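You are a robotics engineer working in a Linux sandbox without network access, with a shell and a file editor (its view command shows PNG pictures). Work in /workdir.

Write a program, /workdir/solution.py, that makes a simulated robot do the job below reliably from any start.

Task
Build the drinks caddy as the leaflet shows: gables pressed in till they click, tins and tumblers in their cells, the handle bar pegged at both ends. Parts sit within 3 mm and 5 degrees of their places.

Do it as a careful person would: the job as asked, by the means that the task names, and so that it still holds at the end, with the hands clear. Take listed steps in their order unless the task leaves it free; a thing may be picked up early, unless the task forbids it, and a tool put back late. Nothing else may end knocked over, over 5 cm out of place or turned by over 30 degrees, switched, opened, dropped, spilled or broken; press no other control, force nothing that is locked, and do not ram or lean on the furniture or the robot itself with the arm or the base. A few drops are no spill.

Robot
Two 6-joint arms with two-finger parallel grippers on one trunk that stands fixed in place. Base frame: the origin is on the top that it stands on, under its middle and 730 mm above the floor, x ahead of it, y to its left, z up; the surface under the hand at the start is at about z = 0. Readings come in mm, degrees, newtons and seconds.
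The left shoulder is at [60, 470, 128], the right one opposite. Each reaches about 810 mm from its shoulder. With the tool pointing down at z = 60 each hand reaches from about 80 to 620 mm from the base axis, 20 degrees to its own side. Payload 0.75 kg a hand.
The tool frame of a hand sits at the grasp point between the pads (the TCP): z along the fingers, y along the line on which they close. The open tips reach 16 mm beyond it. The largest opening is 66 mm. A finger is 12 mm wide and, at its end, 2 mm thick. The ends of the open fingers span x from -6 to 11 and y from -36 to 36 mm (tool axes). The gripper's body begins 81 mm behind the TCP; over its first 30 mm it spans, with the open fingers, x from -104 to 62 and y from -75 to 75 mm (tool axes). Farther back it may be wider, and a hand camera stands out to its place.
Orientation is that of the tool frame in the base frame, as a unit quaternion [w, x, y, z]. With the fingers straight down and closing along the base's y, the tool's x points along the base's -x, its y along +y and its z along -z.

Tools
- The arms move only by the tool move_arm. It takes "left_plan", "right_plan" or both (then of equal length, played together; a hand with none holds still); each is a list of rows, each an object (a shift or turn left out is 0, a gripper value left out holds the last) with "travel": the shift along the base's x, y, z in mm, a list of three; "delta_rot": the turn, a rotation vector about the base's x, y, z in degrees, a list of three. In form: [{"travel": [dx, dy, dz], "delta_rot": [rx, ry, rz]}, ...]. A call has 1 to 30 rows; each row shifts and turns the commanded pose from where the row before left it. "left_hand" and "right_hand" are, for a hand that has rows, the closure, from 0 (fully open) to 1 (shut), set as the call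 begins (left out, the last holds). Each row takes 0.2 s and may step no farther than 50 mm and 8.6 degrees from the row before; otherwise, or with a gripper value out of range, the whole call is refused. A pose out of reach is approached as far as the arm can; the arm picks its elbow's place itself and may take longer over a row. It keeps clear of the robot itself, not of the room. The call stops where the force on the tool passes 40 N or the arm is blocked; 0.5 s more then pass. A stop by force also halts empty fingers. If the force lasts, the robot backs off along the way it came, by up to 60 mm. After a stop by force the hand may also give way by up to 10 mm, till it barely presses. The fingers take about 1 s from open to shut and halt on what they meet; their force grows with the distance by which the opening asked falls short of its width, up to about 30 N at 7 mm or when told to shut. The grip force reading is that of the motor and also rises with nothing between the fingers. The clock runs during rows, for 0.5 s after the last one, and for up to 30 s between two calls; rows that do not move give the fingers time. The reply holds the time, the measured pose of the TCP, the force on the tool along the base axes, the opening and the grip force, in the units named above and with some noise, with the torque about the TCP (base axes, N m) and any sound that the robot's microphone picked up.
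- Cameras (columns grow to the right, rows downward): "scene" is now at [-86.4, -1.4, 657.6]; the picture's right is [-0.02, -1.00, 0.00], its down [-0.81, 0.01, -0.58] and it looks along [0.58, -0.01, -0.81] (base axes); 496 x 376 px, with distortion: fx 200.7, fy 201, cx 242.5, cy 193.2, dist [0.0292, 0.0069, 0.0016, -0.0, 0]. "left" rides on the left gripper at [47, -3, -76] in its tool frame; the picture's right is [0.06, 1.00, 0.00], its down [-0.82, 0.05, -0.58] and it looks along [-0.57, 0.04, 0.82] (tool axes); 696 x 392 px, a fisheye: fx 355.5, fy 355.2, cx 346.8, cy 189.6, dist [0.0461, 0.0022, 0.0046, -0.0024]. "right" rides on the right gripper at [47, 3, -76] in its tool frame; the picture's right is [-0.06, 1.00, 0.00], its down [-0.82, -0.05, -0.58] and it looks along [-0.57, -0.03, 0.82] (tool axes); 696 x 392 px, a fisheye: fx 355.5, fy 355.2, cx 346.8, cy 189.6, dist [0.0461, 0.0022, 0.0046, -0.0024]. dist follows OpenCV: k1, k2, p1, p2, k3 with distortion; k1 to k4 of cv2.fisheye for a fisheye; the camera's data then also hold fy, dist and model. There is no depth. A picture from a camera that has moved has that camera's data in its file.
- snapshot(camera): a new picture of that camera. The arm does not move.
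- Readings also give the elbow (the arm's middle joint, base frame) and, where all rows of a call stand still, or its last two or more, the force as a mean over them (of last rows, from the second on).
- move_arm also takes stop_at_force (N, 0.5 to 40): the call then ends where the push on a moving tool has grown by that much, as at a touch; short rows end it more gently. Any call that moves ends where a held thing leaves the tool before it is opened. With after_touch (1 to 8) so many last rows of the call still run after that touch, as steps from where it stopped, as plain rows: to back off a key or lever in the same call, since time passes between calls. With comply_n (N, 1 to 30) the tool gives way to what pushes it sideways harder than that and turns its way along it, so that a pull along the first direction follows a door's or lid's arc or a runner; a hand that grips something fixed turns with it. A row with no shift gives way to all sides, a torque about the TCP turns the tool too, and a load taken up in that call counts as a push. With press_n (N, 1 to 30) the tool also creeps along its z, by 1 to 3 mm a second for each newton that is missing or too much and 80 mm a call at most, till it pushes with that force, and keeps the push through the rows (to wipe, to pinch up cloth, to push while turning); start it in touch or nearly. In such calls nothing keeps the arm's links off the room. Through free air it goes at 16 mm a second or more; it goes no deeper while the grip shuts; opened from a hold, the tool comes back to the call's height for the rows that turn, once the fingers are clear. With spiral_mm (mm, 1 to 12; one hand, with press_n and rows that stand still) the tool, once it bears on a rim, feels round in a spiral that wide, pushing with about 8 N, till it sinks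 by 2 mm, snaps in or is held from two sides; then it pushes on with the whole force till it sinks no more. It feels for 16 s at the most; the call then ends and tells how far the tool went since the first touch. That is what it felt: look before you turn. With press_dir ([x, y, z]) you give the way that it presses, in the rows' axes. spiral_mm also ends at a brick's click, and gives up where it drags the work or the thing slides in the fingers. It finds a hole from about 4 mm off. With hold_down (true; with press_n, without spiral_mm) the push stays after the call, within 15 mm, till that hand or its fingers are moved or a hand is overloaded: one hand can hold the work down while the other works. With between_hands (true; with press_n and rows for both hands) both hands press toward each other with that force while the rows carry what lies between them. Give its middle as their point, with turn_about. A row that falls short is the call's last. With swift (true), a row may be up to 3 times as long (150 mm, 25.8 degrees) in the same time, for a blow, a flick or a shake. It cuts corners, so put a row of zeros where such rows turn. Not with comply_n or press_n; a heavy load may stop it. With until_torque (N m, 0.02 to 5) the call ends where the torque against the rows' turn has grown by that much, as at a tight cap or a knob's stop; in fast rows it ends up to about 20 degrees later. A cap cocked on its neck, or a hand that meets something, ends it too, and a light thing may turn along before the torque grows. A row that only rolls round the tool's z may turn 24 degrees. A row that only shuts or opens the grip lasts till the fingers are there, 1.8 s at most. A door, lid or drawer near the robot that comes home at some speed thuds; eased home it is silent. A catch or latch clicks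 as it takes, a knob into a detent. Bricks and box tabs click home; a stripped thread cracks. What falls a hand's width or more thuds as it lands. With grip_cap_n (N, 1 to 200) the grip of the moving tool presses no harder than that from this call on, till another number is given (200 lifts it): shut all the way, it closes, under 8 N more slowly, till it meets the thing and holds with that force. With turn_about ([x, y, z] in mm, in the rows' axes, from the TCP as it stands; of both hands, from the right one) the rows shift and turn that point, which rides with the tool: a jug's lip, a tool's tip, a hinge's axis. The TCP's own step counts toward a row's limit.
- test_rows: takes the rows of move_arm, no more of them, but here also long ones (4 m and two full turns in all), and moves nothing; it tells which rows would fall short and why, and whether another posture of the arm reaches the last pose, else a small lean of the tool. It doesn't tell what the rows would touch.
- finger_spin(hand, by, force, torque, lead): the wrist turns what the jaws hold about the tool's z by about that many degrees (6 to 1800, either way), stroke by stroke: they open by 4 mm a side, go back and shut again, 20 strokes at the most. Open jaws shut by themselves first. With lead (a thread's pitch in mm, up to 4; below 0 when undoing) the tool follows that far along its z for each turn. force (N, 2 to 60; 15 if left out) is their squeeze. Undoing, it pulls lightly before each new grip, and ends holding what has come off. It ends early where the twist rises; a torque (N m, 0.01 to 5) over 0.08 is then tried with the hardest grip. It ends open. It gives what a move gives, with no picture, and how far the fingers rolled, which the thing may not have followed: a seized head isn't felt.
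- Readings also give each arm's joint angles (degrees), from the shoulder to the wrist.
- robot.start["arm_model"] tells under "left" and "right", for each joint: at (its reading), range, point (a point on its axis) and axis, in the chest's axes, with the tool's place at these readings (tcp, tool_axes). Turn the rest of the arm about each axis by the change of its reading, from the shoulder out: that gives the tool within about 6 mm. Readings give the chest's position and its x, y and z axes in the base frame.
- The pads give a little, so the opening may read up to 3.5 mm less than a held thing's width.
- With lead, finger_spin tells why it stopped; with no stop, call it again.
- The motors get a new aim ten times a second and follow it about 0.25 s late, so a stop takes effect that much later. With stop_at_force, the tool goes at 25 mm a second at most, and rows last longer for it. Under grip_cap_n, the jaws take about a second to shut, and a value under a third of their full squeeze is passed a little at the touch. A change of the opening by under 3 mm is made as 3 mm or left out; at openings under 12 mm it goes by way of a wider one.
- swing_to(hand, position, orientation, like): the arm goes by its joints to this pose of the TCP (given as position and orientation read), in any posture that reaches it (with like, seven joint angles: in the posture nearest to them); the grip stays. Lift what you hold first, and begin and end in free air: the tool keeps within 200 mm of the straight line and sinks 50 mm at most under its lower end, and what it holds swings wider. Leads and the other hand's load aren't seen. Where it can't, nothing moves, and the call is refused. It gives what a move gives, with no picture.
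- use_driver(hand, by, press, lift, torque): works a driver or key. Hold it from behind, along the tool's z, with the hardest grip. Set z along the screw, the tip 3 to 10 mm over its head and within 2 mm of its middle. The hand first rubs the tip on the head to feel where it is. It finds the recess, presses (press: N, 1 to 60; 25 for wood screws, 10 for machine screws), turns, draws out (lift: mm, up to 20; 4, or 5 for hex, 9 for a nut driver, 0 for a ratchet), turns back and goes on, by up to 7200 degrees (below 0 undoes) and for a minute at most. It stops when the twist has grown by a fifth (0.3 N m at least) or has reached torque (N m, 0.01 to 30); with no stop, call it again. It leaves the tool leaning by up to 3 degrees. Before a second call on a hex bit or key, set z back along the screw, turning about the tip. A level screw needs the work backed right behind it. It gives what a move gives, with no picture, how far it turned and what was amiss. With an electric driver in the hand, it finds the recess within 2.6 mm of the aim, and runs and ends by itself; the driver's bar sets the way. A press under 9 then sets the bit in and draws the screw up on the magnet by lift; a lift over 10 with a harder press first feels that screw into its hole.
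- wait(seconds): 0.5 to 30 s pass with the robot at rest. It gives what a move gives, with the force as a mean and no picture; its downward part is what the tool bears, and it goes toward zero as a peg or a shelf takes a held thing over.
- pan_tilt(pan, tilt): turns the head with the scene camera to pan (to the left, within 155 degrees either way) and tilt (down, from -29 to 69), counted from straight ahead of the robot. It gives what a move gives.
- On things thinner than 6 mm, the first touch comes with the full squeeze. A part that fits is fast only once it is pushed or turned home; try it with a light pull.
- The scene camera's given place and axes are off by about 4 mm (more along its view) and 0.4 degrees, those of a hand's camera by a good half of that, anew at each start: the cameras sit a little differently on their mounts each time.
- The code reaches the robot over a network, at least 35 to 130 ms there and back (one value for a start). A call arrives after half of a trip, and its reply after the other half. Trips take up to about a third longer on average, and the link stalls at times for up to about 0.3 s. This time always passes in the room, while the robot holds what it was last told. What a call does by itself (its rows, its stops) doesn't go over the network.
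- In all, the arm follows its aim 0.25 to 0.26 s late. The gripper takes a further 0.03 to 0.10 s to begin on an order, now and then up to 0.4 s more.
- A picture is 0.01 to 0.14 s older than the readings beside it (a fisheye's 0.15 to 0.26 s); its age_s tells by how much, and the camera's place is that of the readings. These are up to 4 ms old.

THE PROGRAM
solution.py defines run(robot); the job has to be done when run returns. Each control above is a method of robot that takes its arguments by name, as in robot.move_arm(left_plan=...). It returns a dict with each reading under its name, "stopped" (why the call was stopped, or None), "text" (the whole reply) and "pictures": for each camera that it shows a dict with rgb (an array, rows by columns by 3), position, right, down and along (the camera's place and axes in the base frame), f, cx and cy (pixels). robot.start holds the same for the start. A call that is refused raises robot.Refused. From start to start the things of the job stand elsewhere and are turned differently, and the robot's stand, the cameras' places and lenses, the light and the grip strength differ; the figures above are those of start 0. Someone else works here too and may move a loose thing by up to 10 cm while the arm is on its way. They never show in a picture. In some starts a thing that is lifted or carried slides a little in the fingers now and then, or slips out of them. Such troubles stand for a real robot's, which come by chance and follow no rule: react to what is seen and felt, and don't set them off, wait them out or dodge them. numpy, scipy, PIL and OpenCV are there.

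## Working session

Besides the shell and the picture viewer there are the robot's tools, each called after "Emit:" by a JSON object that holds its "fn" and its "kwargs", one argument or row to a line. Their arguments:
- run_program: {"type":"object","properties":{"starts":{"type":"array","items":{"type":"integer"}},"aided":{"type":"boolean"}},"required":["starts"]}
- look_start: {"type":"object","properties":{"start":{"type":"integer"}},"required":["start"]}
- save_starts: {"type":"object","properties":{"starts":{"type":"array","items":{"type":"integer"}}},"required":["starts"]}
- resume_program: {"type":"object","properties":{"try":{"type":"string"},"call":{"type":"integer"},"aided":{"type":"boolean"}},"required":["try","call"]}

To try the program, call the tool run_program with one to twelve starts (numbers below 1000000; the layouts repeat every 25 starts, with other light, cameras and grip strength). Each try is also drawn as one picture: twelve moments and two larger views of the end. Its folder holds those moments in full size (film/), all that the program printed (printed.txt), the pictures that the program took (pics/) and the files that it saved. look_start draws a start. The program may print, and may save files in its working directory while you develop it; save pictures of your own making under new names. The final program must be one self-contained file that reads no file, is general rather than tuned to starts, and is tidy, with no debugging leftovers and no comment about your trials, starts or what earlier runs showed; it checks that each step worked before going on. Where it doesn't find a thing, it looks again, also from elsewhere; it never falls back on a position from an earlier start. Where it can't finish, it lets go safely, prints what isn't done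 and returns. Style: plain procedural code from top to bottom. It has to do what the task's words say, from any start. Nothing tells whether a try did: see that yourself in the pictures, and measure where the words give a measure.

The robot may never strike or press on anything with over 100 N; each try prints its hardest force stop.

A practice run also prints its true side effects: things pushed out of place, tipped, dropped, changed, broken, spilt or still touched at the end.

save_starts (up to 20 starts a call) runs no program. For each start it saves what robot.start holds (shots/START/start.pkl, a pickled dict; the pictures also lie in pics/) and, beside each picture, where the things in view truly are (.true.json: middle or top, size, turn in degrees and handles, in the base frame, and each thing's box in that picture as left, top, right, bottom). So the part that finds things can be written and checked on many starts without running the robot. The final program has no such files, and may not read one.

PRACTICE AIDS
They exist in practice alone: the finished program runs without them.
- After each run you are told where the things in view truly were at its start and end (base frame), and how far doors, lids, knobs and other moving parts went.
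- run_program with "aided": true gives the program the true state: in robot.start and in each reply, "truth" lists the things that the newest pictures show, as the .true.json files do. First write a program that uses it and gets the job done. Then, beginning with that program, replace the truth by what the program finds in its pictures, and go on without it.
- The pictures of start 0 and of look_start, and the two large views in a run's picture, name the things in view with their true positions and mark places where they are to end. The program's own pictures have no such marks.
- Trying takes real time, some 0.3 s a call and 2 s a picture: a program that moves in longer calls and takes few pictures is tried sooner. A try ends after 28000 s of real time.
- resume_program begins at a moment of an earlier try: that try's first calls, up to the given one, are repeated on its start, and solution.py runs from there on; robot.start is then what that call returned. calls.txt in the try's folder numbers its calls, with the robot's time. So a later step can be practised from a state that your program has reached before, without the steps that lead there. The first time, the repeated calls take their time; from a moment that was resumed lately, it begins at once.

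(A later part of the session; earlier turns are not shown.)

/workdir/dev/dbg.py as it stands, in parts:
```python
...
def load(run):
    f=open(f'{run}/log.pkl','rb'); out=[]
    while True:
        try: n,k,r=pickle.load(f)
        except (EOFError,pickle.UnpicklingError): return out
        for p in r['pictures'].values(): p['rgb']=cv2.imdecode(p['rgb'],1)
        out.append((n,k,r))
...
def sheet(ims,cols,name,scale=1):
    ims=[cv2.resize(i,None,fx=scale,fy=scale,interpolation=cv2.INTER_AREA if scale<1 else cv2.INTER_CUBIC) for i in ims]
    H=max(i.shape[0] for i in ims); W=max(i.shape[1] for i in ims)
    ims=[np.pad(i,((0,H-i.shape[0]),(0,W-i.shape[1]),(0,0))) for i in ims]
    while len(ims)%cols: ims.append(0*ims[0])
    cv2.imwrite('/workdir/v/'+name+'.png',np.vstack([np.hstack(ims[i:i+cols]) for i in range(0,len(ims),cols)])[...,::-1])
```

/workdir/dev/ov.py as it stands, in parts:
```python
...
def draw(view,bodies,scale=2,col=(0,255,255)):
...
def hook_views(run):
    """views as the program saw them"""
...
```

```bash
cd /workdir && cat src/d_motion.py
```

```text
# ---------------------------------------------------------------- moving
#
# Each joint rests somewhere in a band round its command: it trails by its friction and hangs by its
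# share of the weight. The commands lead by that much, and a Kalman filter learns the amounts:
# sag (6), friction (6) and the error of the book-kept command (6).

SAG = np.array([0.0, 1.25, 0.25, 0.0, 0.17, 0.0])
FRICTION = np.array([0.12, 1.15, 0.4, 0.08, 0.2, 0.12])
LAG_SPREAD = np.r_[0.1, 0.3, 0.2, 0.2, 0.2, 0.1, 0.2 * FRICTION, 3, 3, 6, 0.5, 0.5, 0.5]
SCATTER = np.array([0.55, 0.55, 0.55, 0.12, 0.12, 0.12])
COMPLIANCE = np.array([0.24, 0.26, 0.2, 0.8, 0.55, 1.0])
FULL_OPENING = 66.0


def new_arm(hand, reading):
    q = read_joints(hand, reading)
    arm = Record(hand=hand, q=q, lag=np.r_[SAG, FRICTION, np.zeros(6)], lag_cov=np.diag(LAG_SPREAD ** 2),
                 base=np.eye(4), offsets=np.zeros(6), mount=np.eye(4),
                 camera=inverse(forward(hand, q)) @ given_pose(reading["pictures"][hand]),
                 opening=reading[hand + "_grip_width"], force=np.zeros(3), holds=None, hold=None, grip=None)
    lose_command(arm)
    return arm


def tool(arm, q=None):
    """Where the tool truly is, or would be at other joint readings."""
    return arm.base @ forward(arm.hand, (arm.q if q is None else q) + arm.offsets)


def postures(arm, poses):
    """The joint readings for true poses."""
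    return solve_joints(arm.hand, inverse(arm.base) @ poses) - arm.offsets


def joints_for(arm, T, spare=0.0):
    """The joint readings for a pose; None unless it lies within reach with that many degrees to spare."""
    q = postures(arm, T)
    return q if spare_of(q) > spare else None


def arm_bodies(arm, q=None):
    joints = chain(arm.hand, arm.q if q is None else q)[1]
    links = [link_body(joints[0] * [1, 1, 0], joints[0], 75), link_body(joints[0], joints[2], 50),
             link_body(joints[2], joints[3], 50)]
    return gripper_bodies(tool(arm, q), arm.opening) + links


def carry(arm):
    if arm.holds:
        arm.holds.T = tool(arm) @ inverse(arm.grip)


def take_reading(job, reading):
    for arm in job.arms.values():
        arm.q = read_joints(arm.hand, reading)
        arm.opening = reading[arm.hand + "_grip_width"]
        arm.force = np.array(reading[arm.hand + "_force"])
        carry(arm)
    job.clicked |= "snap" in str(reading.get("heard"))
    return reading


def weight_shares(q):
    """How each joint's sag and friction compare with those at a middling reach."""
    lever = (0.55 * math.sin(math.radians(q[1] + 11)) + 0.45 * math.sin(math.radians(q[1] + q[2]))) / 0.75
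    return np.array([1, lever, 1, 1, 1, 1]), np.array([1, 0.4 + 0.6 * abs(lever), 1, 1, 1, 1])


def command_for(arm, q, side):
    """The command under which the joints come to rest at q, when they get there from that side."""
    hanging, rubbing = weight_shares(q)
    return moved(forward(arm.hand, q + side * rubbing * arm.lag[6:12] - hanging * arm.lag[:6]), -arm.lag[12:])


def learn_lag(arm, sliding, distance):
    """Updates the lag model from the joints that were sliding when the arm came to rest."""
    aimed = solve_joints(arm.hand, moved(arm.command, arm.lag[12:]))
    if spare_of(aimed) < -5:
        return
    hanging, rubbing = weight_shares(arm.q)
    to_joints = np.linalg.inv(jacobian(arm.hand, arm.q))
    arm.lag_cov[12:, 12:] += np.diag((0.35 + min(distance, 300) / 90) * SCATTER) ** 2
    H = np.hstack([np.diag(hanging), -np.diag(rubbing * arm.side), to_joints])
    miss = wrap(arm.q - aimed) - H[:, :12] @ arm.lag[:12]
    noise = to_joints * SCATTER ** 2 @ to_joints.T + np.diag(np.where(sliding, 0.03, FRICTION) ** 2)
    gain = arm.lag_cov @ H.T @ np.linalg.inv(H @ arm.lag_cov @ H.T + noise)
    arm.lag = arm.lag + gain @ miss
    arm.lag[6:12] = arm.lag[6:12].clip(0.4 * FRICTION, 2 * FRICTION)
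    arm.lag_cov = arm.lag_cov - gain @ H @ arm.lag_cov


def send(job, arm, commands, still=0, **options):
    """Plays a list of commanded poses; returns the last reading."""
    rows, last = [], arm.command
    for command in commands:
        step = gap(last, command)
        count = int(max(norm(step[:3]) / 49, norm(step[3:]) / 8.5)) + 1
        rows += [step / count] * count
        last = command
    rows += [np.zeros(6)] * still
    for batch in np.array_split(rows, math.ceil(len(rows) / 30)):
        plan = [{"travel": row[:3].tolist(), "delta_rot": row[3:].tolist()} for row in batch]
        reading = take_reading(job, job.robot.move_arm(**{arm.hand + "_plan": plan}, **options))
        for row in batch:
            arm.command = moved(arm.command, row)
        reading["stopped"] = reading["stopped"] or reading.get("cut short")
        if reading["stopped"]:
            lose_command(arm)
            break
    check_hold(job, arm)
    return reading


def check_hold(job, arm):
    if arm.holds and arm.opening < 0.4 * arm.hold.width:
        part, arm.holds = arm.holds, None
        lose(job, part)
        raise Trouble(f"the {part.kind} slipped out of the fingers")


def group_of(job, base):
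    """A body with all that stands on or in it."""
    return [base] + [body for body in job.bodies if body.base is base]


def lose(job, body):
    """Forgets where a thing is, with all that it carries."""
    body.last_seen, body.base, body.done = body.last_seen if body.T is None else body.T, None, False
    for part in group_of(job, body):
        part.T = None


def lose_command(arm):
    """Where the command is not known, it is taken to be the one that holds the arm where it is."""
    arm.side = np.zeros(6)
    arm.lag[12:] = arm.lag_cov[12:, :] = arm.lag_cov[:, 12:] = 0
    arm.lag_cov[12:, 12:] = np.diag(LAG_SPREAD[12:]) ** 2
    arm.command = command_for(arm, arm.q, arm.side)


def eased(size):
    """The shares of a way at which rows end, easing in and out; at full speed it would take size rows."""
    count = math.ceil(size) + (2 if size > 1 else 0)
    speeds = np.minimum(1, np.minimum(np.arange(1, count + 1) / 2, np.arange(count, 0, -1) ** 2 / 6))
    return np.cumsum(speeds) / speeds.sum()


def line(arm, A, B, pace):
    """Joint angles, a row apart, on the straight way from A to B."""
    step = gap(A, B)
    size = max(norm(step[:3]) / pace, norm(step[3:]) / min(7.5, pace / 3), 0.1)
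    path = [joints_for(arm, moved(A, step * share)) for share in eased(size)]
    if any(q is None for q in path):
        raise NoWay(f"a pose is out of the {arm.hand} arm's reach")
    return path


def sweep(hand, a, b, pace):
    """Joint angles, a row apart, on the even way from one posture to another."""
    spots = np.array([forward(hand, a + (b - a) * share)[:3, 3] for share in np.linspace(0, 1, 5)])
    length = np.linalg.norm(np.diff(spots, axis=0), axis=1).sum()
    turned = max(np.abs(b - a).max(), norm(gap(forward(hand, a), forward(hand, b))[3:]))
    return [a + (b - a) * share for share in eased(max(length / pace, turned / 7.5, 0.1))]


def follow(job, arm, path, still=1, free=True, **options):
    """Leads the arm through joint angles. With free, it touches nothing and the lag is learnt."""
    commands, before, start = [], arm.q, arm.q
    for q in path:
        arm.side = (arm.side + (q - before) / (0.03 + 0.1 * FRICTION)).clip(-1, 1)
        commands.append(command_for(arm, q, arm.side))
        before = q
    reading = send(job, arm, commands, still, **options)
    if free and still and not reading["stopped"]:
        learn_lag(arm, (arm.q - start) * arm.side > 0.1, 7 * np.abs(arm.q - start).max())
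    return reading


def go(job, arm, target, pace=30, **options):
    return follow(job, arm, line(arm, tool(arm), target, pace), **options)


def bear_on(job, arm, q, force):
    """Pushes on what the tool touches in a posture, leading each joint by as much as it gives under that force."""
    give = COMPLIANCE * (np.degrees(jacobian(arm.hand, q)[:3]).T @ force / 1000)
    start, end = solve_joints(arm.hand, np.array([arm.command, command_for(arm, q + give, arm.side)]))
    return send(job, arm, [forward(arm.hand, start + (end - start) * share) for share in np.linspace(0.15, 1, 7)], still=3)


def back_off(job, arm, distance):
    """Draws the tool back along its fingers, or as far as the arm can."""
    for share in (1, 0.8, 0.6, 0.4):
        target = tool(arm) @ pose(-share * distance * UP)
        if joints_for(arm, target, 1) is not None:
            return go(job, arm, target, 10, free=False, still=2)


def closure(arm, width):
    return {arm.hand + "_hand": min(1.0, max(0.0, 1 - width / FULL_OPENING))}


def set_opening(job, arm, width, **options):
    return send(job, arm, [], 1, **closure(arm, width), **options)


# ---------------------------------------------------------------- keeping clear

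POST = make_shape("dark", [round_piece((60, 0), (60, 30), sides=8), box(-130, 40, -40, 40, 30, 560),
                           box(-200, 20, -110, 110, 540, 780)], 0)
PALM_POINTS = np.vstack([PALM.marks[PALM.marks[:, 2] > -150],
                         [(x, y + x / 4, -68) for x in (-20, -7, 7, 20) for y in range(-64, 65, 13)],
                         [(x + y / 4, y, -82) for x in range(-100, -35, 9) for y in (-12, 0, 12)]])
LINK_SPOTS = np.linspace(0, 1, 7)[:, None]
BEND_RADIUS = 62.0
WALL_WAYS = np.array([[1, 0], [0, 1], [0, -1]])
CELL, CORNER = 10.0, np.array([-250.0, -900.0])
NOWHERE = Record(heights=np.full((1, 1), -1e3), walls=np.full(3, 1e4))


@functools.cache
def finger_points():
    """Points all over the skin of a finger."""
    points = []
    for z in (16.5, 12, 6, -1, -8, -15, -22, -30, -39, -49, -59, -70):
        x0, x1, y0, y1 = (np.interp(z, FINGER_SECTIONS[:, 4], column) for column in FINGER_SECTIONS.T[:4])
        points += [(x, y, z) for x in np.linspace(x0, x1, int((x1 - x0) / 9) + 2) for y in (y0, y1)]
        points += [(x, (y0 + y1) / 2, z) for x in (x0, x1) if y1 - y0 > 9]
    return np.array(points)


def hand_points(opening, held=None, grip=None):
    """Points on a hand, and on what it holds, in the tool's frame."""
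    points = [(finger_points() + [0, opening / 2, 0]) * [1, side, 1] for side in (-1, 1)] + [PALM_POINTS]
    if held:
        points.append(apply(inverse(grip), held.shape.marks[::3]))
    return np.vstack(points)


def placed_bodies(job):
    return [body for body in job.bodies if body.T is not None]


def fixed_obstacles(job, but):
    return [body for body in placed_bodies(job) if not among(body, but)] + [new_body("post", np.eye(4), POST)]


def obstacles(job, arm):
    return fixed_obstacles(job, [arm.holds]) + arm_bodies(job.arms[OTHER[arm.hand]])


def above_ground(job, points):
    """How high points lie above the table and the strange things on it."""
    cells = ((points[..., :2] - CORNER) / CELL).round().astype(int).clip(0, np.array(job.heights.shape) - 1)
    return points[..., 2] - job.heights[cells[..., 0], cells[..., 1]]


def room_for(job, points, radii, bodies, enough):
    """The least distance, up to enough, from some balls to the table, walls, strange things and those bodies."""
    to_walls = (job.walls - points[:, :2] @ WALL_WAYS.T).min(1)
    room = min(enough, (np.minimum(above_ground(job, points), to_walls) - radii).min())
    for body in bodies:
        corners = apply(body.T, body.shape.corners)
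        slack = (radii + enough)[:, None]
        near = np.flatnonzero(((points > corners.min(0) - slack) & (points < corners.max(0) + slack)).all(1))
        if len(near):
            wary = 12 if body.shape.colour == "dark" else 0
            depth = depth_in(body.shape, apply(inverse(body.T), points[near]))
            room = min(room, (depth - radii[near]).min() - wary)
    return room


def clearance(job, arm, path, points, bodies, enough=30.0, margins=0.0):
    """The least room, beyond any margins, that an arm has on a path, with those points in its tool's frame."""
    balls = []
    for q in path:
        T, joints, _ = chain(arm.hand, q + arm.offsets)
        bend = joints[0] + rz(q[0]) @ ry(q[1]) @ (ELBOW[2] * UP)
        balls.append(np.vstack([apply(T, points), joints[2] + LINK_SPOTS * (joints[3] - joints[2]), apply(T, [0, 0, -160]), bend]))
    balls = apply(arm.base, balls)
    radii = np.r_[np.zeros(len(points)), np.full(len(LINK_SPOTS) + 1, 42.0), BEND_RADIUS] + np.broadcast_to(margins, len(path))[:, None]
    gripper = balls[:, :len(points)] - SHOULDER[arm.hand]
    own_base = np.maximum(np.hypot(gripper[..., 0], gripper[..., 1]) - 80, gripper[..., 2] - 50) - radii[:, :len(points)]
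    return min(own_base.min(), room_for(job, balls.reshape(-1, 3), radii.ravel(), bodies, enough))


def raised(arm, q, level):
    """The posture with the tool lifted to a level, and drawn in if it has to be."""
    T = tool(arm, q)
    inward = unit((SHOULDER[arm.hand] - T[:3, 3]) * [1, 1, 0])
    for pull in range(0, 200, 25):
        lifted = joints_for(arm, shifted(T, max(0, level - T[2, 3]) * UP + pull * inward), 3)
        if lifted is not None and np.abs(lifted - q).max() < 90:
            return lifted
    return q


def plain_detours(arm, start, goal):
    """Lists of postures by way of which an arm may get to a goal: up and across, or first back along the fingers."""
    lowest = tool(arm, goal)[2, 3] if arm.holds else 0
    levels = [lowest] + [level for level in (150, 190, 230, 270, 310, 360) if level > lowest]
    for level in levels:
        yield [raised(arm, start, level), raised(arm, goal, level)]
    for back, level in itertools.product((60, 120), levels[::2]):
        if (q := joints_for(arm, tool(arm, start) @ pose(-back * UP), 3)) is not None:
            yield [q, raised(arm, q, level), raised(arm, goal, level)]


def winding_detours(start, goal, is_free):
    """A list of postures found by growing a random tree from either end, if the two meet."""
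    def nearest(tree, q):
        return min(tree, key=lambda way: norm((way[-1] - q) * [1, 1, 1, 0.4, 0.5, 0.3]))

    random, trees = np.random.default_rng(2), ([[start]], [[goal]])
    for number in range(500):
        own, other = trees[number % 2], trees[1 - number % 2]
        aim = (own[random.integers(len(own))][-1] + random.normal(size=6) * random.choice([6, 15, 30]) * [1, 1, 1, 1.5, 1.5, 1.5])
        way = nearest(own, aim) + [aim.clip(JOINT_LOW + 5, JOINT_HIGH - 5)]
        if is_free(*way[-2:]):
            own.append(way)
            rest = nearest(other, way[-1])
            if is_free(way[-1], rest[-1]):
                stops, kept = (way + rest[::-1])[::1 - 2 * (number % 2)], [0]
                while kept[-1] < len(stops) - 1:
                    later = range(len(stops) - 1, kept[-1] + 1, -1)
                    kept.append(next((i for i in later if is_free(stops[kept[-1]], stops[i])), kept[-1] + 1))
                yield [stops[i] for i in kept]
                return


def rows_through(arm, stops, pace):
    """Joint angles, a row apart, through some postures. The first and the last stretch are straight."""
    path = stops[:1]
    for number, (a, b) in enumerate(zip(stops, stops[1:])):
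        if np.abs(b - a).max() > 0.01:
            straight = number in (0, len(stops) - 2) and min(spare_of(a), spare_of(b)) > 1
            path += line(arm, tool(arm, a), tool(arm, b), pace) if straight else sweep(arm.hand, a, b, pace)
    return path


def route(job, arm, goal, winding):
    """Joint angles, a row apart, on a free way to a posture; only with winding may it be other than a plain one."""
    start, bodies, points = arm.q, obstacles(job, arm), hand_points(arm.opening, arm.holds, arm.grip)
    at_ends = [min(job.margin, clearance(job, arm, [q], points, bodies)) for q in (start, goal)]
    ends = [forward(arm.hand, q)[:3, 3] for q in (start, goal)]

    def has_room(path, wanted):
        spots = np.array([forward(arm.hand, q)[:3, 3] for q in path])
        needs = [room - 1 + 0.3 * np.maximum(0, np.linalg.norm(spots - end, axis=1) - 70) for room, end in zip(at_ends, ends)]
        return spots[:, 2].max() < 480 and clearance(job, arm, path, points, bodies, 1, np.minimum(wanted, np.minimum(*needs))) >= 0

    for wanted in (job.margin, job.margin / (3 if winding else 1.5)) if at_ends[1] > -13 else ():
        more = winding_detours(start, goal, lambda a, b: has_room([b], wanted) and has_room(sweep(arm.hand, a, b, 18), wanted))
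        for detour in itertools.chain(plain_detours(arm, start, goal), more if winding else ()):
            with contextlib.suppress(NoWay):
                if has_room(rows_through(arm, [start, *detour, goal], 18), wanted):
                    return rows_through(arm, [start, *detour, goal], 34 if arm.holds else 44)
    raise NoWay(f"the {arm.hand} arm finds no free way")


def travel(job, arm, target, winding=False, **options):
    """Takes the tool to a pose by a free way."""
    goal = joints_for(arm, target)
    if goal is None:
        raise NoWay(f"a pose is out of the {arm.hand} arm's reach")
    if follow(job, arm, route(job, arm, goal, winding), 2, **options)["stopped"]:
        raise Trouble(f"the {arm.hand} arm was stopped on its way")


def park(job, arm):
    """Takes an arm out of the way, and out of the head camera's view of the work."""
    side = np.sign(SHOULDER[arm.hand][1])
    home = pose([290, side * 420, 330], rz(-side * 10) @ ry(-15) @ DOWN)
    if norm(gap(tool(arm), home)[:3]) > 30:
        with contextlib.suppress(NoWay):
            travel(job, arm, home, winding=True)
```

```bash
cd /workdir && ./tl 050_start156 "met something" 14 30; echo ------; sed -n 80,140p dev/ov.py
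```

```text
[219 473] fit 141 try_pose ga:9 all:9 err 0.4 firm 0.00
[219 473] fit 142 try_pose ga:16 all:16 err 0.7 firm 0.03
[219 473] fit 143 try_pose ga:17 all:17 err 0.6 firm 0.03
[219 473] fit 144 try_pose ga:13 all:13 err 1.4 firm 0.00
[219 473] fit 145 try_pose ga:15 all:15 err 0.4 firm 0.00
[219 473] fit 146 try_pose ga:19 all:19 err 1.1 firm 0.02
[219 473] fit 147 try_pose ga:19 all:19 err 0.3 firm 0.02
[219 473] patch [265 360 255] gable (([128., 256., 3]), ([-0.91, 0.42, -0 ]))
[219 473] truth [([191.0, -38.0, 80.0], 89.0, 0)] found [66 284 3]
[219 473] ==== gable
[219 473] plan (left, 139) 0.4s
[221 487] fit 148 confirm ga:86 all:86 err 0.8 firm 0.79
[224 495] fit 149 confirm ga:84 all:84 err 0.4 firm 0.81
[224 495] grasp gable left 42 [127.9 255.4 3 ] lean 90 tool [-0 0 -1]
[227 499] TROUBLE gable the fingers met something on their way to the gable [pick_up, take, take, seize]
[227 499] ==== gable
[227 499] plan (left, 125) 0.2s
[230 508] fit 150 confirm ga:78 all:78 err 0.9 firm 0.68
[232 511] fit 151 confirm ga:89 all:89 err 0.3 firm 0.90
[232 511] grasp gable left 42 [127.1 255.5 3.2] lean 90 tool [0 -0 -1]
[235 515] TROUBLE gable the fingers met something on their way to the gable [pick_up, take, take, seize]
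[239 521] fit 152 try_pose ga:90 all:90 err 0.3 firm 0.87
[239 521] fit 153 try_pose ga:90 all:90 err 0.3 firm 0.86
[239 521] fit 154 try_pose ga:12 all:12 err 0.8 firm 0.02
[239 521] fit 155 try_pose ga:13 all:13 err 1.0 firm 0.01
[239 521] fit 156 try_pose ga:90 all:90 err 0.3 firm 0.87
[239 521] fit 157 try_pose ga:90 all:90 err 0.3 firm 0.86
[239 521] fit 158 try_pose ga:74 all:74 err 2.7 firm 0.53
[239 521] fit 159 try_pose ga:79 all:79 err 3.0 firm 0.56
[239 521] fit 160 try_pose ga:91 all:91 err 3.2 firm 0.88
------
            if m: b.T=m[0].T; B=[x for x in B if x is not m[0]]
    for b in job.bodies:
        if b.base is not None: b.T=b.base.T@b.seat
    scr=[b for a in job.arms.values() for b in arm_bodies(a)]
    v=new_view('scene',S['pictures']['scene'],given_pose(S['pictures']['scene']),scr+[new_body('post',np.eye(4),POST)]); g=table_gains(v,placed_bodies(job)); v.rgb*=1 if g is None else g
    map_room(job,[v]); job.walls=np.array([750,max(590,job.walls[1]),900]); job.view=v; job.margin=15
    return job
def cp(f):
    j=pickle.load(open('/workdir/runs/'+f+'.pkl','rb'))
    for b in j.bodies: b.shape=SHAPES[b.kind]
    return j
_cp=cp
def cp(f):
    import glob
    j=_cp(glob.glob('/workdir/runs/'+f.replace('/','*/')+'.pkl')[0][14:-4])
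    for a in j.arms.values():
        if a.holds: a.hold=HANDLING[a.holds.kind].sets[a.hold]
    return j
def why(job,arm,q,points=None):
    points=hand_points(arm.opening,arm.holds,arm.grip) if points is None else points
    r=[(round(clearance(NOWHERE,arm,[q],points,[b]),1),b.kind) for b in obstacles(job,arm)]+[(round(clearance(job,arm,[q],points,[]),1),'room')]
    return sorted(r)[:3]
def case(f):
    import glob
    C=pickle.load(open(glob.glob('/workdir/runs/'+f.replace('/','*/case_')+'.pkl')[0],'rb')); S,_=shot(0); job=new_job(Record(start=S))
    for b,(k,T,base,seat,done,ls,cf) in zip(job.bodies,C['bodies']): b.T,b.base,b.seat,b.done,b.last_seen,b.came_from=T,job.bodies[base[0]] if base else None,seat,done,ls,cf
    job.heights,job.walls,job.margin=C['heights'],C['walls'],15
    return job,job.bodies[C['part']],[Record(**dict(v,rgb=v['rgb'].astype(np.float32))) for v in C['views']],C['spot'],C['truth']
def crop(v,p,half=90,scale=2,bodies=None,gain=1.2):
    u=project(v,np.array(p,float)); v=Record(**dict(vars(v),rgb=v.rgb*gain)); im=draw(v,bodies or [],scale)
    if v.fisheye: u=np.array(v.rgb.shape[1::-1])-u
    return cv2.getRectSubPix(im,(2*half*scale,2*half*scale),tuple(map(float,u*scale)))
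```

```bash
cd /workdir && cat > /tmp/a.py <<'E'
import sys; sys.path.insert(0,'/workdir/dev')
from ov import *
L=load('050_start156')
n=0
for name,k,r in L[1:]:
    if name=='note': continue
    n+=1
    if 222<=n<=236 and 'left_position' in r:
        print(n,name,np.round(r['left_position'],1),np.round(r['left_force'],1),r['left_grip_width'],r['stopped'],r.get('cut short'),np.round(r['left_joint angles']), r['text'][-150:] if r['stopped'] or r.get('cut short') else '')
E
python /tmp/a.py; grep -c . runs/050_start156/calls.txt; ls runs/050_start156/ | head -30; tail -5 runs/050_start156/printed.txt
```

```text
265
calls.txt
case_166.pkl
case_219.pkl
case_239.pkl
cp_103.pkl
cp_149.pkl
cp_162.pkl
cp_202.pkl
cp_215.pkl
cp_227.pkl
cp_235.pkl
cp_246.pkl
cp_254.pkl
cp_263.pkl
cp_55.pkl
film
film.png
fits
log.pkl
log.txt
pics
printed.txt
solution.py
Trying again: the fingers met something on their way to the gable.
Trying again: the fingers met something on their way to the gable.
Trying again: the fingers met something on their way to the gable.
Trying again: the fingers met something on their way to the gable.
FAILED Trouble('the fingers met something on their way to the gable')Traceback (most recent call last):
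  File "/tmp/a.py", line 3, in <module>
    L=load('050_start156')
  File "/workdir/dev/dbg.py", line 18, in load
    f=open(f'{run}/log.pkl','rb'); out=[]
FileNotFoundError: [Errno 2] No such file or directory: '050_start156/log.pkl'
```

```bash
cd /workdir && sed -i "s#load('050#load('runs/050#" /tmp/a.py && python /tmp/a.py
```

```text
222 move_arm [ 39.9 280.1 117.7] [ 0.3 -4.9  1.1] 66.1 None None [ 96. -28.   0. 138.   0.  71.  91.] 
223 move_arm [ 16.2 303.4  69. ] [-0.2 -5.7  2.4] 66.1 None None [106. -27.   0. 148.  -1.  60.  76.] 
225 move_arm [ 16.4 303.6  68.9] [ 0.7 -3.2 -0.5] 60.0 None None [106. -27.   0. 148.  -1.  60.  76.] 
226 move_arm [ 16.3 303.2  52.7] [-1.9  0.7  5.4] 60.0 None None [106. -24.   0. 150.  -1.  55.  76.] 
227 move_arm [ 16.7 301.3  82.2] [-1.5 -1.8 -6.7] 60.0 None None [106. -28.   0. 145.  -1.  64.  76.] 
228 move_arm [ 60.5 272.3 153.8] [-0.5  6.1 -3.9] 66.1 None None [ 94. -28.   0. 131.  -4.  79. -18.] 
229 move_arm [121.2 257.1 123. ] [ 1.4 -0.1  5.1] 66.1 None None [  78.  -24.    0.  135.   -5.   67. -125.] 
231 move_arm [ 12.9 303.4  69. ] [-0.3 -7.2 -1. ] 66.1 None None [ 108.  -28.    0.  149.   -2.   58. -101.] 
233 move_arm [ 12.6 303.6  68.9] [-2.7 -4.5  0. ] 60.0 None None [ 108.  -28.    0.  149.   -2.   58. -101.] 
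234 move_arm [ 10.6 304.2  53.9] [1.2 0.5 5.8] 60.0 None None [ 108.  -26.    0.  150.   -2.   54. -100.] 
235 move_arm [ 11.6 302.5  83.8] [-0.8 -3.  -7.8] 60.0 None None [ 108.  -30.    0.  146.   -2.   63. -101.] 
236 move_arm [119.6 255.6 212.7] [-1.8  4.6 -5.1] 66.1 None None [  80.  -28.    0.  120.   -6.   85. -125.] 
```

```bash
cd /workdir && sed -n 1,169p src/a_base.py | grep -n -A12 "JOINT_LOW" | head -70; cat > /tmp/a.py <<'E'
import sys; sys.path.insert(0,'/workdir/dev')
from ov import *
L=load('runs/050_start156')
n=0
for name,k,r in L[1:]:
    if name=='note': continue
    n+=1
    if n in (226,234): print(r['text'][:900]); print(np.sum([x['travel'] for x in k['left_plan']],0))
print([ (j['range']) for j in L[0][2]['arm_model']['left']['joints']] if 'joints' in L[0][2]['arm_model']['left'] else L[0][2]['arm_model']['left'])
E
python /tmp/a.py
```

```text
114:JOINT_LOW = np.array([-170, -99, 27, -168, 8, -168])
115-JOINT_HIGH = np.array([170, 65, 170, 168, 122, 168])
116-
117-
118-def chain(hand, q):
119-    """The tool's pose, and a point on and the direction of each joint's axis."""
120-    R0 = rz(q[0])
121-    R1 = R0 @ ry(q[1])
122-    R2 = R1 @ ry(q[2])
123-    R3 = R2 @ rz(q[3])
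124-    R5 = R3 @ ry(q[4]) @ rz(q[5])
125-    shoulder = SHOULDER[hand]
126-    elbow = shoulder + R1 @ ELBOW
--
158:    return np.minimum((q - JOINT_LOW) * [1, 1, 0.6, 1, 1, 1], JOINT_HIGH - q).min(-1)
159-
160-
161-def read_joints(hand, reading):
162-    """Joint angles as the motors tell them, sharpened by the finer position reading."""
163-    q = np.array(reading[hand + "_joint angles"])[[0, 1, 3, 4, 5, 6]] * JOINT_SIGNS[hand]
164-    w, x, y, z = reading[hand + "_orientation"]
165-    T = pose(reading[hand + "_position"], Rotation.from_quat([x, y, z, w]).as_matrix())
166-    weights = np.array([8, 8, 8, 20, 20, 20.0])
167-    A = np.vstack([jacobian(hand, q) * weights[:, None], 20 * np.eye(6)])
168-    b = np.r_[gap(forward(hand, q), T) * weights, np.zeros(6)]
169-    return q + np.linalg.lstsq(A, b, rcond=None)[0]
t: 497.2
left_position: [16.3, 303.2, 52.7]
left_orientation: [0.01, 0.262, 0.965, 0.005]
left_force: [-1.9, 0.7, 5.4]
left_ft_torque: [0.19, -0.12, -0.02]
left_grip_width: 60.0
left_gripper_force: 0.1
left_joint angles: [105.9, -24.5, 0.0, 149.8, -1.3, 55.4, 76.2]
left_elbow: [79.0, 536.9, 426.1]
left hand out of reach, approached as far as the arm can: row 3 (row 3: the arm would meet the robot's body; short by 4.0 mm and 0.0 degrees)
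right_position: [292.1, -419.0, 331.5]
right_orientation: [0.132, -0.099, 0.986, 0.005]
right_force: [2.7, 1.1, -2.8]
right_ft_torque: [0.08, -0.23, 0.04]
right_grip_width: 66.1
right_gripper_force: 0.2
right_joint angles: [13.7, -29.4, 0.0, 98.7, -1.5, 95.5, 1.8]
right_elbow: [-31.9, -493.1, 419.1]
left joints allow a turn about the tool's z of: [170.0, -30.0]
chest position: [0.0, 0.1, 128.0]
chest axes: [[1.0, 0.0, 0.0], [0.0, 1.0, 0.0], [0.0, 0.0, 1.0
[  0.27   1.96 -30.51]
t: 513.3
left_position: [10.6, 304.2, 53.9]
left_orientation: [0.009, 0.966, -0.258, 0.013]
left_force: [1.2, 0.5, 5.8]
left_ft_torque: [0.19, -0.14, -0.05]
left_grip_width: 60.0
left_gripper_force: 0.1
left_joint angles: [108.4, -25.8, 0.0, 150.5, -2.0, 54.5, -100.5]
left_elbow: [84.2, 543.0, 423.9]
left hand out of reach, approached as far as the arm can: row 3 (row 3: the arm would meet the robot's body; short by 4.0 mm and 0.0 degrees)
right_position: [291.2, -419.6, 334.0]
right_orientation: [0.135, -0.097, 0.986, 0.005]
right_force: [1.4, 0.7, 0.2]
right_ft_torque: [0.05, -0.05, 0.02]
right_grip_width: 66.1
right_gripper_force: 0.1
right_joint angles: [13.6, -29.6, 0.0, 98.5, -1.5, 95.7, 1.9]
right_elbow: [-34.1, -492.8, 418.1]
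left joints allow a turn about the tool's z of: [0.0, -210.0]
chest position: [0.0, 0.1, 128.0]
chest axes: [[1.0, 0.0, 0.0], [0.0, 1.0, 0.0], [0.0, 0.0, 1.
[ -1.99   3.48 -30.83]
{'at': [49.9, 5.23, 0.0, 82.34, -0.08, 93.08, 49.8], 'range': [[-175.0, 175.0], [-104.0, 70.0], [0.0, 0.0], [2.0, 178.0], [-175.0, 175.0], [-105.0, 126.0], [-175.0, 175.0]], 'point': [[60.0, 470.0, -48.0], [60.0, 470.0, 0.0], [60.0, 470.0, 0.0], [115.8, 403.7, 293.4], [244.5, 250.9, 301.9], [308.9, 174.5, 306.1], [308.2, 175.5, 201.4]], 'axis': [[0.0, 0.0, -1.0], [0.7649, 0.6442, 0.0], [0.0, 0.0, 0.0], [0.7649, 0.6442, 0.0], [-0.6436, 0.7642, -0.0425], [0.7648, 0.6442, 0.0014], [0.0062, -0.0095, 0.9999]], 'slides': [False, False, False, False, False, False, False], 'tcp': [307.7, 176.4, 106.4], 'tool_axes': [[-1.0, 0.0007, 0.0054], [0.0008, 1.0, 0.0095], [-0.0054, 0.0095, -0.9999]]}
```

```bash
cd /workdir && cat > /tmp/a.py <<'E'
import sys; sys.path.insert(0,'/workdir/dev')
from ov import *
V=hook_views('runs/050_start156')
ims=[draw(v,[],1) for v in V if 216<=v.call<=232][:4]
print([(v.call,v.camera,v.T[:3,3].round()) for v in V if 216<=v.call<=232])
sheet(ims,2,'a')
E
python /tmp/a.py
```

```text
[(217, 'left', array([152., 362., 333.])), (219, 'left', array([239., 234., 382.])), (221, 'left', array([-10., 279., 194.])), (224, 'left', array([-30., 325., 144.])), (230, 'left', array([157., 248., 200.])), (232, 'left', array([ 53., 291., 144.]))]
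```

View /workdir/v/a.png

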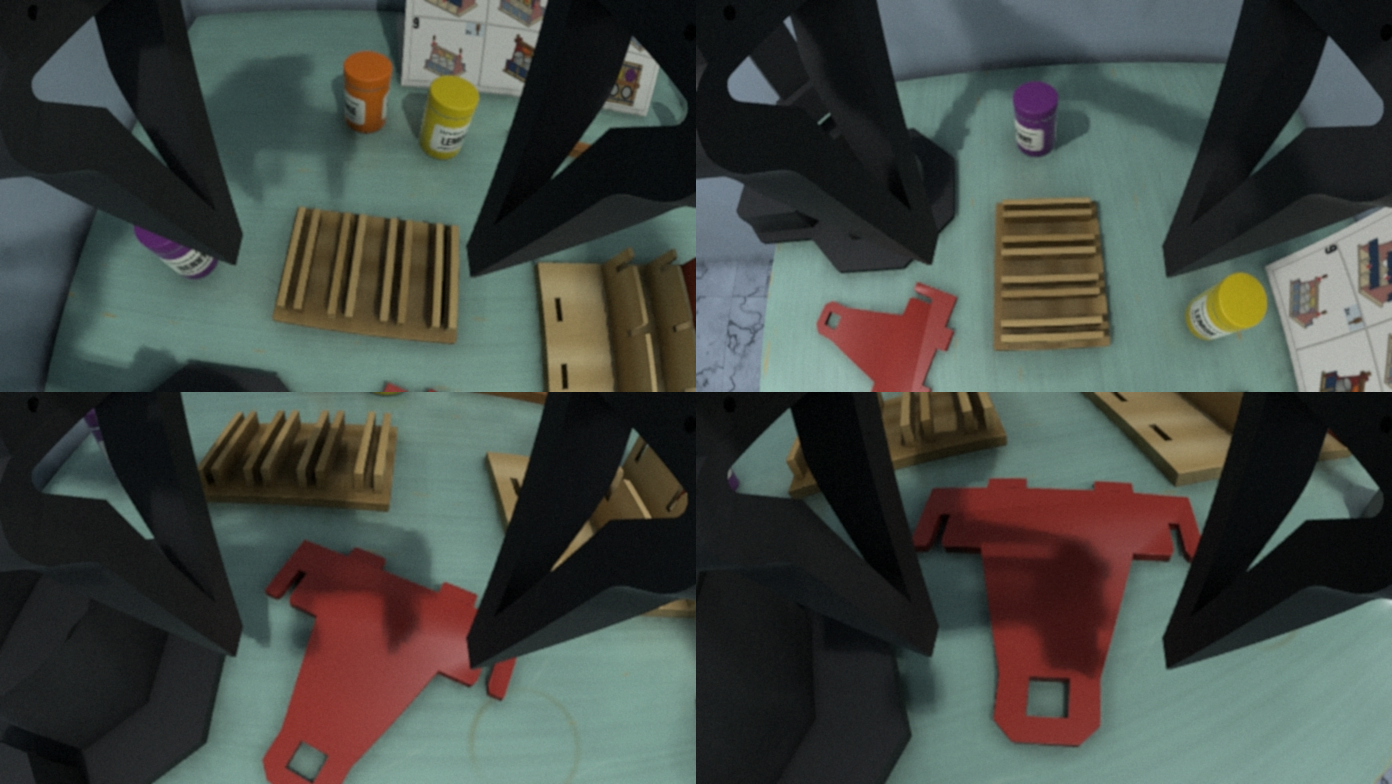

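```bash
cd /workdir && grep -n "DROP\|TROUBLE" runs/050_start153/log.txt | sed -E 's/ +/ /g' | cut -c1-120 | tail -14; ./tl 050_start153 "does not go home" 32 40 | grep -v "try_pose"
```

```text
75:[65 177] DROP divider [322. 424. 41.]
76:[67 180] TROUBLE divider the divider slipped out of the fingers ['pick_up', 'take', 'take', 'go']
178:[176 377] DROP gable [233. 232. 90.]
179:[178 380] TROUBLE gable the gable slipped out of the fingers ['set_in', 'arrive', 'reach', 'travel']
308:[279 609] TROUBLE gable the gable does not go home ['set_in', 'bring_home']
357:[327 711] TROUBLE gable the gable does not go home ['set_in', 'bring_home']
364:[334 732] TROUBLE gable the gable is gone from its place ['pick_up', 'take', 'take', 'seize']
452:[395 868] TROUBLE gable the gable does not go home ['set_in', 'bring_home']
501:[442 961] TROUBLE gable the gable does not go home ['set_in', 'bring_home']
550:[489 1055] TROUBLE gable the gable does not go home ['set_in', 'bring_home']
[248 540] bear [-0 -0 -5] [3.8 -0.7 2.4 -0.2 -0.8 -0.1] [-1.1 -5.1 9.5]
[249 543] bear [-0 -0 -10] [4 -0.8 2.2 -0.4 -0.9 -0.1] [-2.4 -3.5 11.4]
[250 546] bear [-0 -0 -15] [4.2 -0.7 2.3 -0.2 -1 -0 ] [-1.6 -6.6 20.8]
[251 548] bear [-0 -0 -20] [4.3 -0.9 2.2 -0.2 -1 -0 ] [-1.8 -4.7 28 ]
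[252 551] bear [-0 -0 -25] [4.1 -1.2 1.3 -0.2 -1 -0.1] [-1.3 -6.2 28.8]
[253 554] bear [-0 -0 -30] [4 -2.4 1 -0.4 -1 -0.1] [-2 -9 29.5]
[254 556] bear [0 0 0] [3.9 -1.6 0.8 -0.3 -1 0.1] [-0.3 -1 2.2]
[256 556] fit 153 measure_hold ga:64 all:78 err 2.5 firm 0.14
[256 556] held moved [-0.7 -0.2 -2.2 0.2 -3.7 0.1] floor [-0.1 0.2 0.1] TRUE gable [114.0, 156.0, 84.0] tilt 3 believed [113.3 153.6 83.3]
[257 560] at 5 [0.7 -1.1 4.3 -0.2 0.3 -0.1] [-1.6 -9.8 1.1]
[258 562] at -1.5 [4.2 -0.5 2.9 -0 -0.8 -0.2] [-1.1 -2.5 16.9]
[259 565] bear [-0 -0 -5] [4.4 -0.6 2.9 -0.1 -0.9 -0.1] [-2.3 1.2 16.1]
[260 567] bear [-0 -0 -10] [4.6 -0.6 2.9 -0 -1 -0.1] [-1 1.5 20.9]
[261 570] bear [-0 -0 -15] [4.7 -0.7 2.7 -0 -1 -0.1] [0.1 0.5 29.1]
[262 573] bear [-0 -0 -20] [4.9 -1.6 2.5 -0.2 -1.1 -0.1] [-1.6 -0.7 31.9]
[263 575] bear [-0 -0 -25] [5.1 -1.9 2.1 -0.2 -1.2 -0.1] [0.1 -2.5 31.8]
[264 578] bear [-0 -0 -30] [4.7 -2.7 1.1 -0.2 -1 -0.2] [-0.6 -1.3 30.4]
[265 580] bear [0 0 0] [4.6 -2.3 0.9 -0.1 -1 0 ] [0 2.7 7.9]
[267 580] fit 154 measure_hold ga:69 all:79 err 2.5 firm 0.17
[267 580] held moved [-0.8 0 -1.7 -0.1 -3.8 0.2] floor [0.2 0 -0.1] TRUE gable [113.0, 155.0, 84.0] tilt 3 believed [112.2 153.3 82.9]
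[268 585] at 5 [1.3 -1.7 4.2 -0.1 0.1 0.1] [-0.5 -8.8 2.3]
[269 587] at -1.5 [5.2 -1 2.6 0.1 -1 0.1] [-2.1 -1.2 20.6]
[270 589] bear [-0 -0 -5] [5.6 -0.6 2.6 0.2 -1.1 0.2] [1 2.4 24.3]
[271 592] bear [-0 -0 -10] [5.8 -1.3 2.4 0.2 -1.2 0.2] [0.2 3.7 28 ]
[272 594] bear [-0 -0 -15] [6 -1.4 1.9 0.1 -1.3 0.2] [0.2 -0.4 29.9]
[273 597] bear [-0 -0 -20] [5.9 -2 1.5 0.2 -1.2 0.2] [1.9 -4.1 31.8]
[274 600] bear [-0 -0 -25] [6.1 -3.4 0.2 0.1 -1.2 0.1] [-2.5 -0.4 30 ]
[275 602] bear [-0 -0 -30] [5.3 -3.7 -0.5 0 -1.1 0 ] [-1.3 -5.8 32.4]
[276 605] bear [0 0 0] [4.7 -2.9 -0.8 0.4 -0.9 0.1] [1.8 4.9 11.3]
[278 605] fit 155 measure_hold ga:67 all:79 err 2.3 firm 0.15
[278 605] held moved [-0.5 0.1 -3.3 -0.6 -3.5 -0.3] floor [0.3 -0.6 -0.3] TRUE gable [112.0, 155.0, 84.0] tilt 3 believed [111.4 153 82.6]
[279 609] at 5 [0.7 -1.9 3.7 0.2 0.3 0.2] [-0.1 -8.9 3.7]
[279 609] TROUBLE gable the gable does not go home [set_in, bring_home]
[279 609] ==== gable
[283 612] fit 156 measure_hold ga:72 all:78 err 0.7 firm 0.06
[283 612] held moved [-0.7 -0.2 -0.8 -0.1 -1.5 -0.2] floor [-0.2 0.1 0.1] TRUE gable [113.0, 156.0, 85.0] tilt 2 believed [112.6 153.4 84.2]
[284 616] at -1.5 [3.6 -1 3.4 0.5 -0.7 0.3] [0.2 -5.3 10.8]
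[285 618] bear [-0 -0 -5] [4.2 -1.4 3.3 0.7 -1 0.4] [3.5 -6.6 9.9]
[286 621] bear [-0 -0 -10] [4.2 -1.7 3.3 0.8 -1.1 0.4] [2.5 -6.4 11 ]
[287 624] bear [-0 -0 -15] [4 -2.4 3.2 0.9 -1.1 0.3] [-0.5 -8.6 14.5]
```

```bash
cd /workdir && ./lf 050_start153 178 247 140 "try_pose|find_in_fingers" | head -60; cat > /tmp/a.py <<'E'
import sys; sys.path.insert(0,'/workdir/dev')
from ov import *
V=hook_views('runs/050_start153')
ims=[draw(v,[],1) for v in V if v.call in (232,233,234,235,236,237,238,239,240,241,242,243,244,245,246,255,256)][-4:]
sheet(ims,2,'a')
E
python /tmp/a.py
```

```text
178 TROUBLE gable the gable slipped out of the fingers ['set_in', 'arrive', 'reach', 'travel']
182 patch [164. 177. 156.] gable (([147., 233., 5.]), ([-0.59, 0.8 , -0. ]))
182 truth [([272.0, 550.0, 89.0], -67.0, 0)] found [107. 288. 5.]
182 ==== gable
182 plan ('left', 8) 0.6s
184 fit 138 confirm pl:47 ga:73 all:61 err 0.4 firm 0.52
186 fit 139 confirm pl:37 ga:50 all:41 err 0.4 firm 0.36
186 grasp gable left 6 [269.6 547.8 20.6] lean 0 tool [-0. -0.01 -1. ]
191 got [ 0.8 0. 0.3 0. -0.2 0. ] 4.8
194 fit 140 check_caddy fl:76 di:44 di:15 all:66 err 0.4 firm 0.51
197 fit 141 confirm fl:89 di:70 di:78 all:81 err 0.8 firm 0.76
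197 fit 142 check_swing ga:37 all:37 err 0.6 firm 0.03
200 fit 143 measure_hold ga:67 all:78 err 1.9 firm 0.24
200 held moved [-1.6 0.5 -1.6 0.5 0.1 -0. ] floor [ 0.2 -0.5 -0. ] TRUE gable [112.0, 154.0, 113.0] tilt 0 believed [111.4 151.2 113.3]
201 at 27 [ 0.9 -0.6 27.7 -0.1 -0.2 0.1] [ 0.5 -1.3 3.9]
202 at 19 [ 1. 0.7 19.2 0.2 -0. 0.1] [ 1.5 -1.5 4.1]
204 fit 144 measure_hold ga:61 all:76 err 0.7 firm 0.10
204 held moved [ 0. 0.2 0.4 0.3 -0.2 0.2] floor [ 0. -0.3 -0.1] TRUE gable [113.0, 153.0, 99.0] tilt 0 believed [112.9 150.3 98.8]
205 at 15.5 [ 0.5 0.9 16.1 0.1 0.1 -0.1] [ 1.5 -5.7 3.4]
206 at 13 [ 0.5 -0.5 14.5 0. 0.1 -0.1] [ 0.8 -5.1 2.8]
207 at 5 [ 2.5 0.3 10.3 0.2 -0.7 -0.1] [ 0.5 -3. 19.6]
208 at 19 [-0.4 -1.3 18.6 -0.2 0.2 -0.1] [-0.5 -0.3 -7.8]
210 fit 145 measure_hold ga:64 all:77 err 0.7 firm 0.10
210 held moved [-0.1 -0. 0.1 0.2 -0.8 0. ] floor [ 0. -0.2 0.1] TRUE gable [112.0, 154.0, 100.0] tilt 1 believed [111.6 151.4 98.8]
211 at 15.5 [ 0.9 -0.5 16.1 -0.1 0. -0.2] [ 1. -9.1 0.4]
212 at 13 [-0.2 -0.8 13.3 -0.1 -0. -0.2] [ 0.4 -10. 2. ]
213 at 5 [ 1.8 0.5 10.2 0.2 -0.6 0.1] [ 1. -1. 22.2]
213 SPIRAL
214 KEY the left tool went since the first touch [6.0, 0.7, -1.4]
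216 fit 146 measure_hold ga:63 all:77 err 2.7 firm 0.09
216 held moved [ 0.5 -0.2 -1.6 1.9 -0.3 0.5] floor [0.8 0.1 0. ] TRUE gable [119.0, 153.0, 91.0] tilt 2 believed [117.7 151.4 90.6]
218 fit 147 measure_hold ga:64 all:77 err 1.3 firm 0.07
218 held moved [-0.3 0. 0. -0. -0.4 -0.1] floor [0.1 0.5 0.1] TRUE gable [119.0, 153.0, 91.0] tilt 1 believed [117.5 150.8 90.7]
219 at 19 [ 0.4 -0.5 10.7 -0.7 1.1 -0.1] [ 1.9 -8.1 -0.8]
221 fit 148 measure_hold ga:65 all:78 err 1.4 firm 0.08
221 held moved [ 0.1 0.3 0.1 -1. 0.1 0. ] floor [0.4 0.1 0. ] TRUE gable [115.0, 153.0, 91.0] tilt 2 believed [113.9 151.1 90.6]
222 at 15.5 [-0.1 -0.5 10.5 -0.3 0.8 0.1] [ 0.4 -5.5 3.2]
223 at 13 [-0.1 -0.3 10.2 -0.2 0.4 0.1] [ 0.5 -9.5 4.2]
224 at 5 [ 2.1 0.7 10. 0.3 -0.8 -0. ] [ 0.8 -5.3 13.2]
225 at 19 [ 0.7 0.1 16.9 -0. -0.1 0. ] [-1.2 2. -6.4]
227 fit 149 measure_hold ga:62 all:78 err 0.8 firm 0.07
227 held moved [-0.1 -0. -0.1 -0.4 -1.2 -0.3] floor [-0.1 -0.2 0. ] TRUE gable [115.0, 155.0, 98.0] tilt 1 believed [114.5 152.8 97.2]
228 at 15.5 [ 0.4 -0.9 13.3 -0.1 0.2 -0.1] [ 0.6 -9.3 0.8]
229 at 13 [ 1. -0.1 11.6 0. -0.1 -0.2] [ 0. -9. 0.6]
230 at 5 [ 1.9 1.1 10. 0.2 -0.4 0.1] [ 0. 1.5 25.5]
230 SPIRAL
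231 STOP stopped in row 10 (left hand): it sank and bears again, or is held from two sides; the commanded pose is now the measured one
231 KEY the left tool went since the first touch [-4.8, 4.5, -7.2]
233 fit 150 measure_hold ga:63 all:79 err 0.7 firm 0.21
233 held moved [-0.4 -0.2 -1.3 0.2 -1.8 0.2] floor [-0.4 1.3 -0.2] TRUE gable [112.0, 158.0, 85.0] tilt 1 believed [111.3 155.7 84.3]
235 fit 151 measure_hold ga:66 all:80 err 0.6 firm 0.16
235 held moved [ 0.1 0. 0.1 -0.3 -0. -0.1] floor [0.2 0. 0. ] TRUE gable [112.0, 158.0, 85.0] tilt 1 believed [111.2 155.7 84.2]
236 at -1.5 [ 4. -1.5 2.6 0.1 -0.8 -0. ] [-1.4 -8.9 8.1]
237 bear [-0. -0. -5.] [ 4.1 -1.9 2.5 0.1 -0.8 -0.1] [ 0.5 -3.1 4.3]
238 bear [ -0. -0. -10.] [ 4.4 -2.4 2.6 -0.1 -1.1 -0.1] [-0.5 -9.8 12.9]
239 bear [ -0. -0. -15.] [ 4.7 -2.6 2.5 -0.1 -1.3 -0.2] [-1.6 -8.2 11.9]
240 bear [ -0. -0. -20.] [ 4.6 -2.8 2.4 -0.1 -1.3 -0.2] [-0.9 -7.5 17.1]
241 bear [ -0. -0. -25.] [ 4.8 -2.8 2.4 -0.1 -1.4 -0.1] [ -1. -12.5 25.7]
242 bear [ -0. -0. -30.] [ 4.8 -4. 2.3 -0.3 -1.5 -0.3] [ -1.2 -10. 28.6]
243 bear [0. 0. 0.] [ 4.8 -3.7 2.5 -0.4 -1.6 -0.3] [ 1. -7.1 0.5]
```

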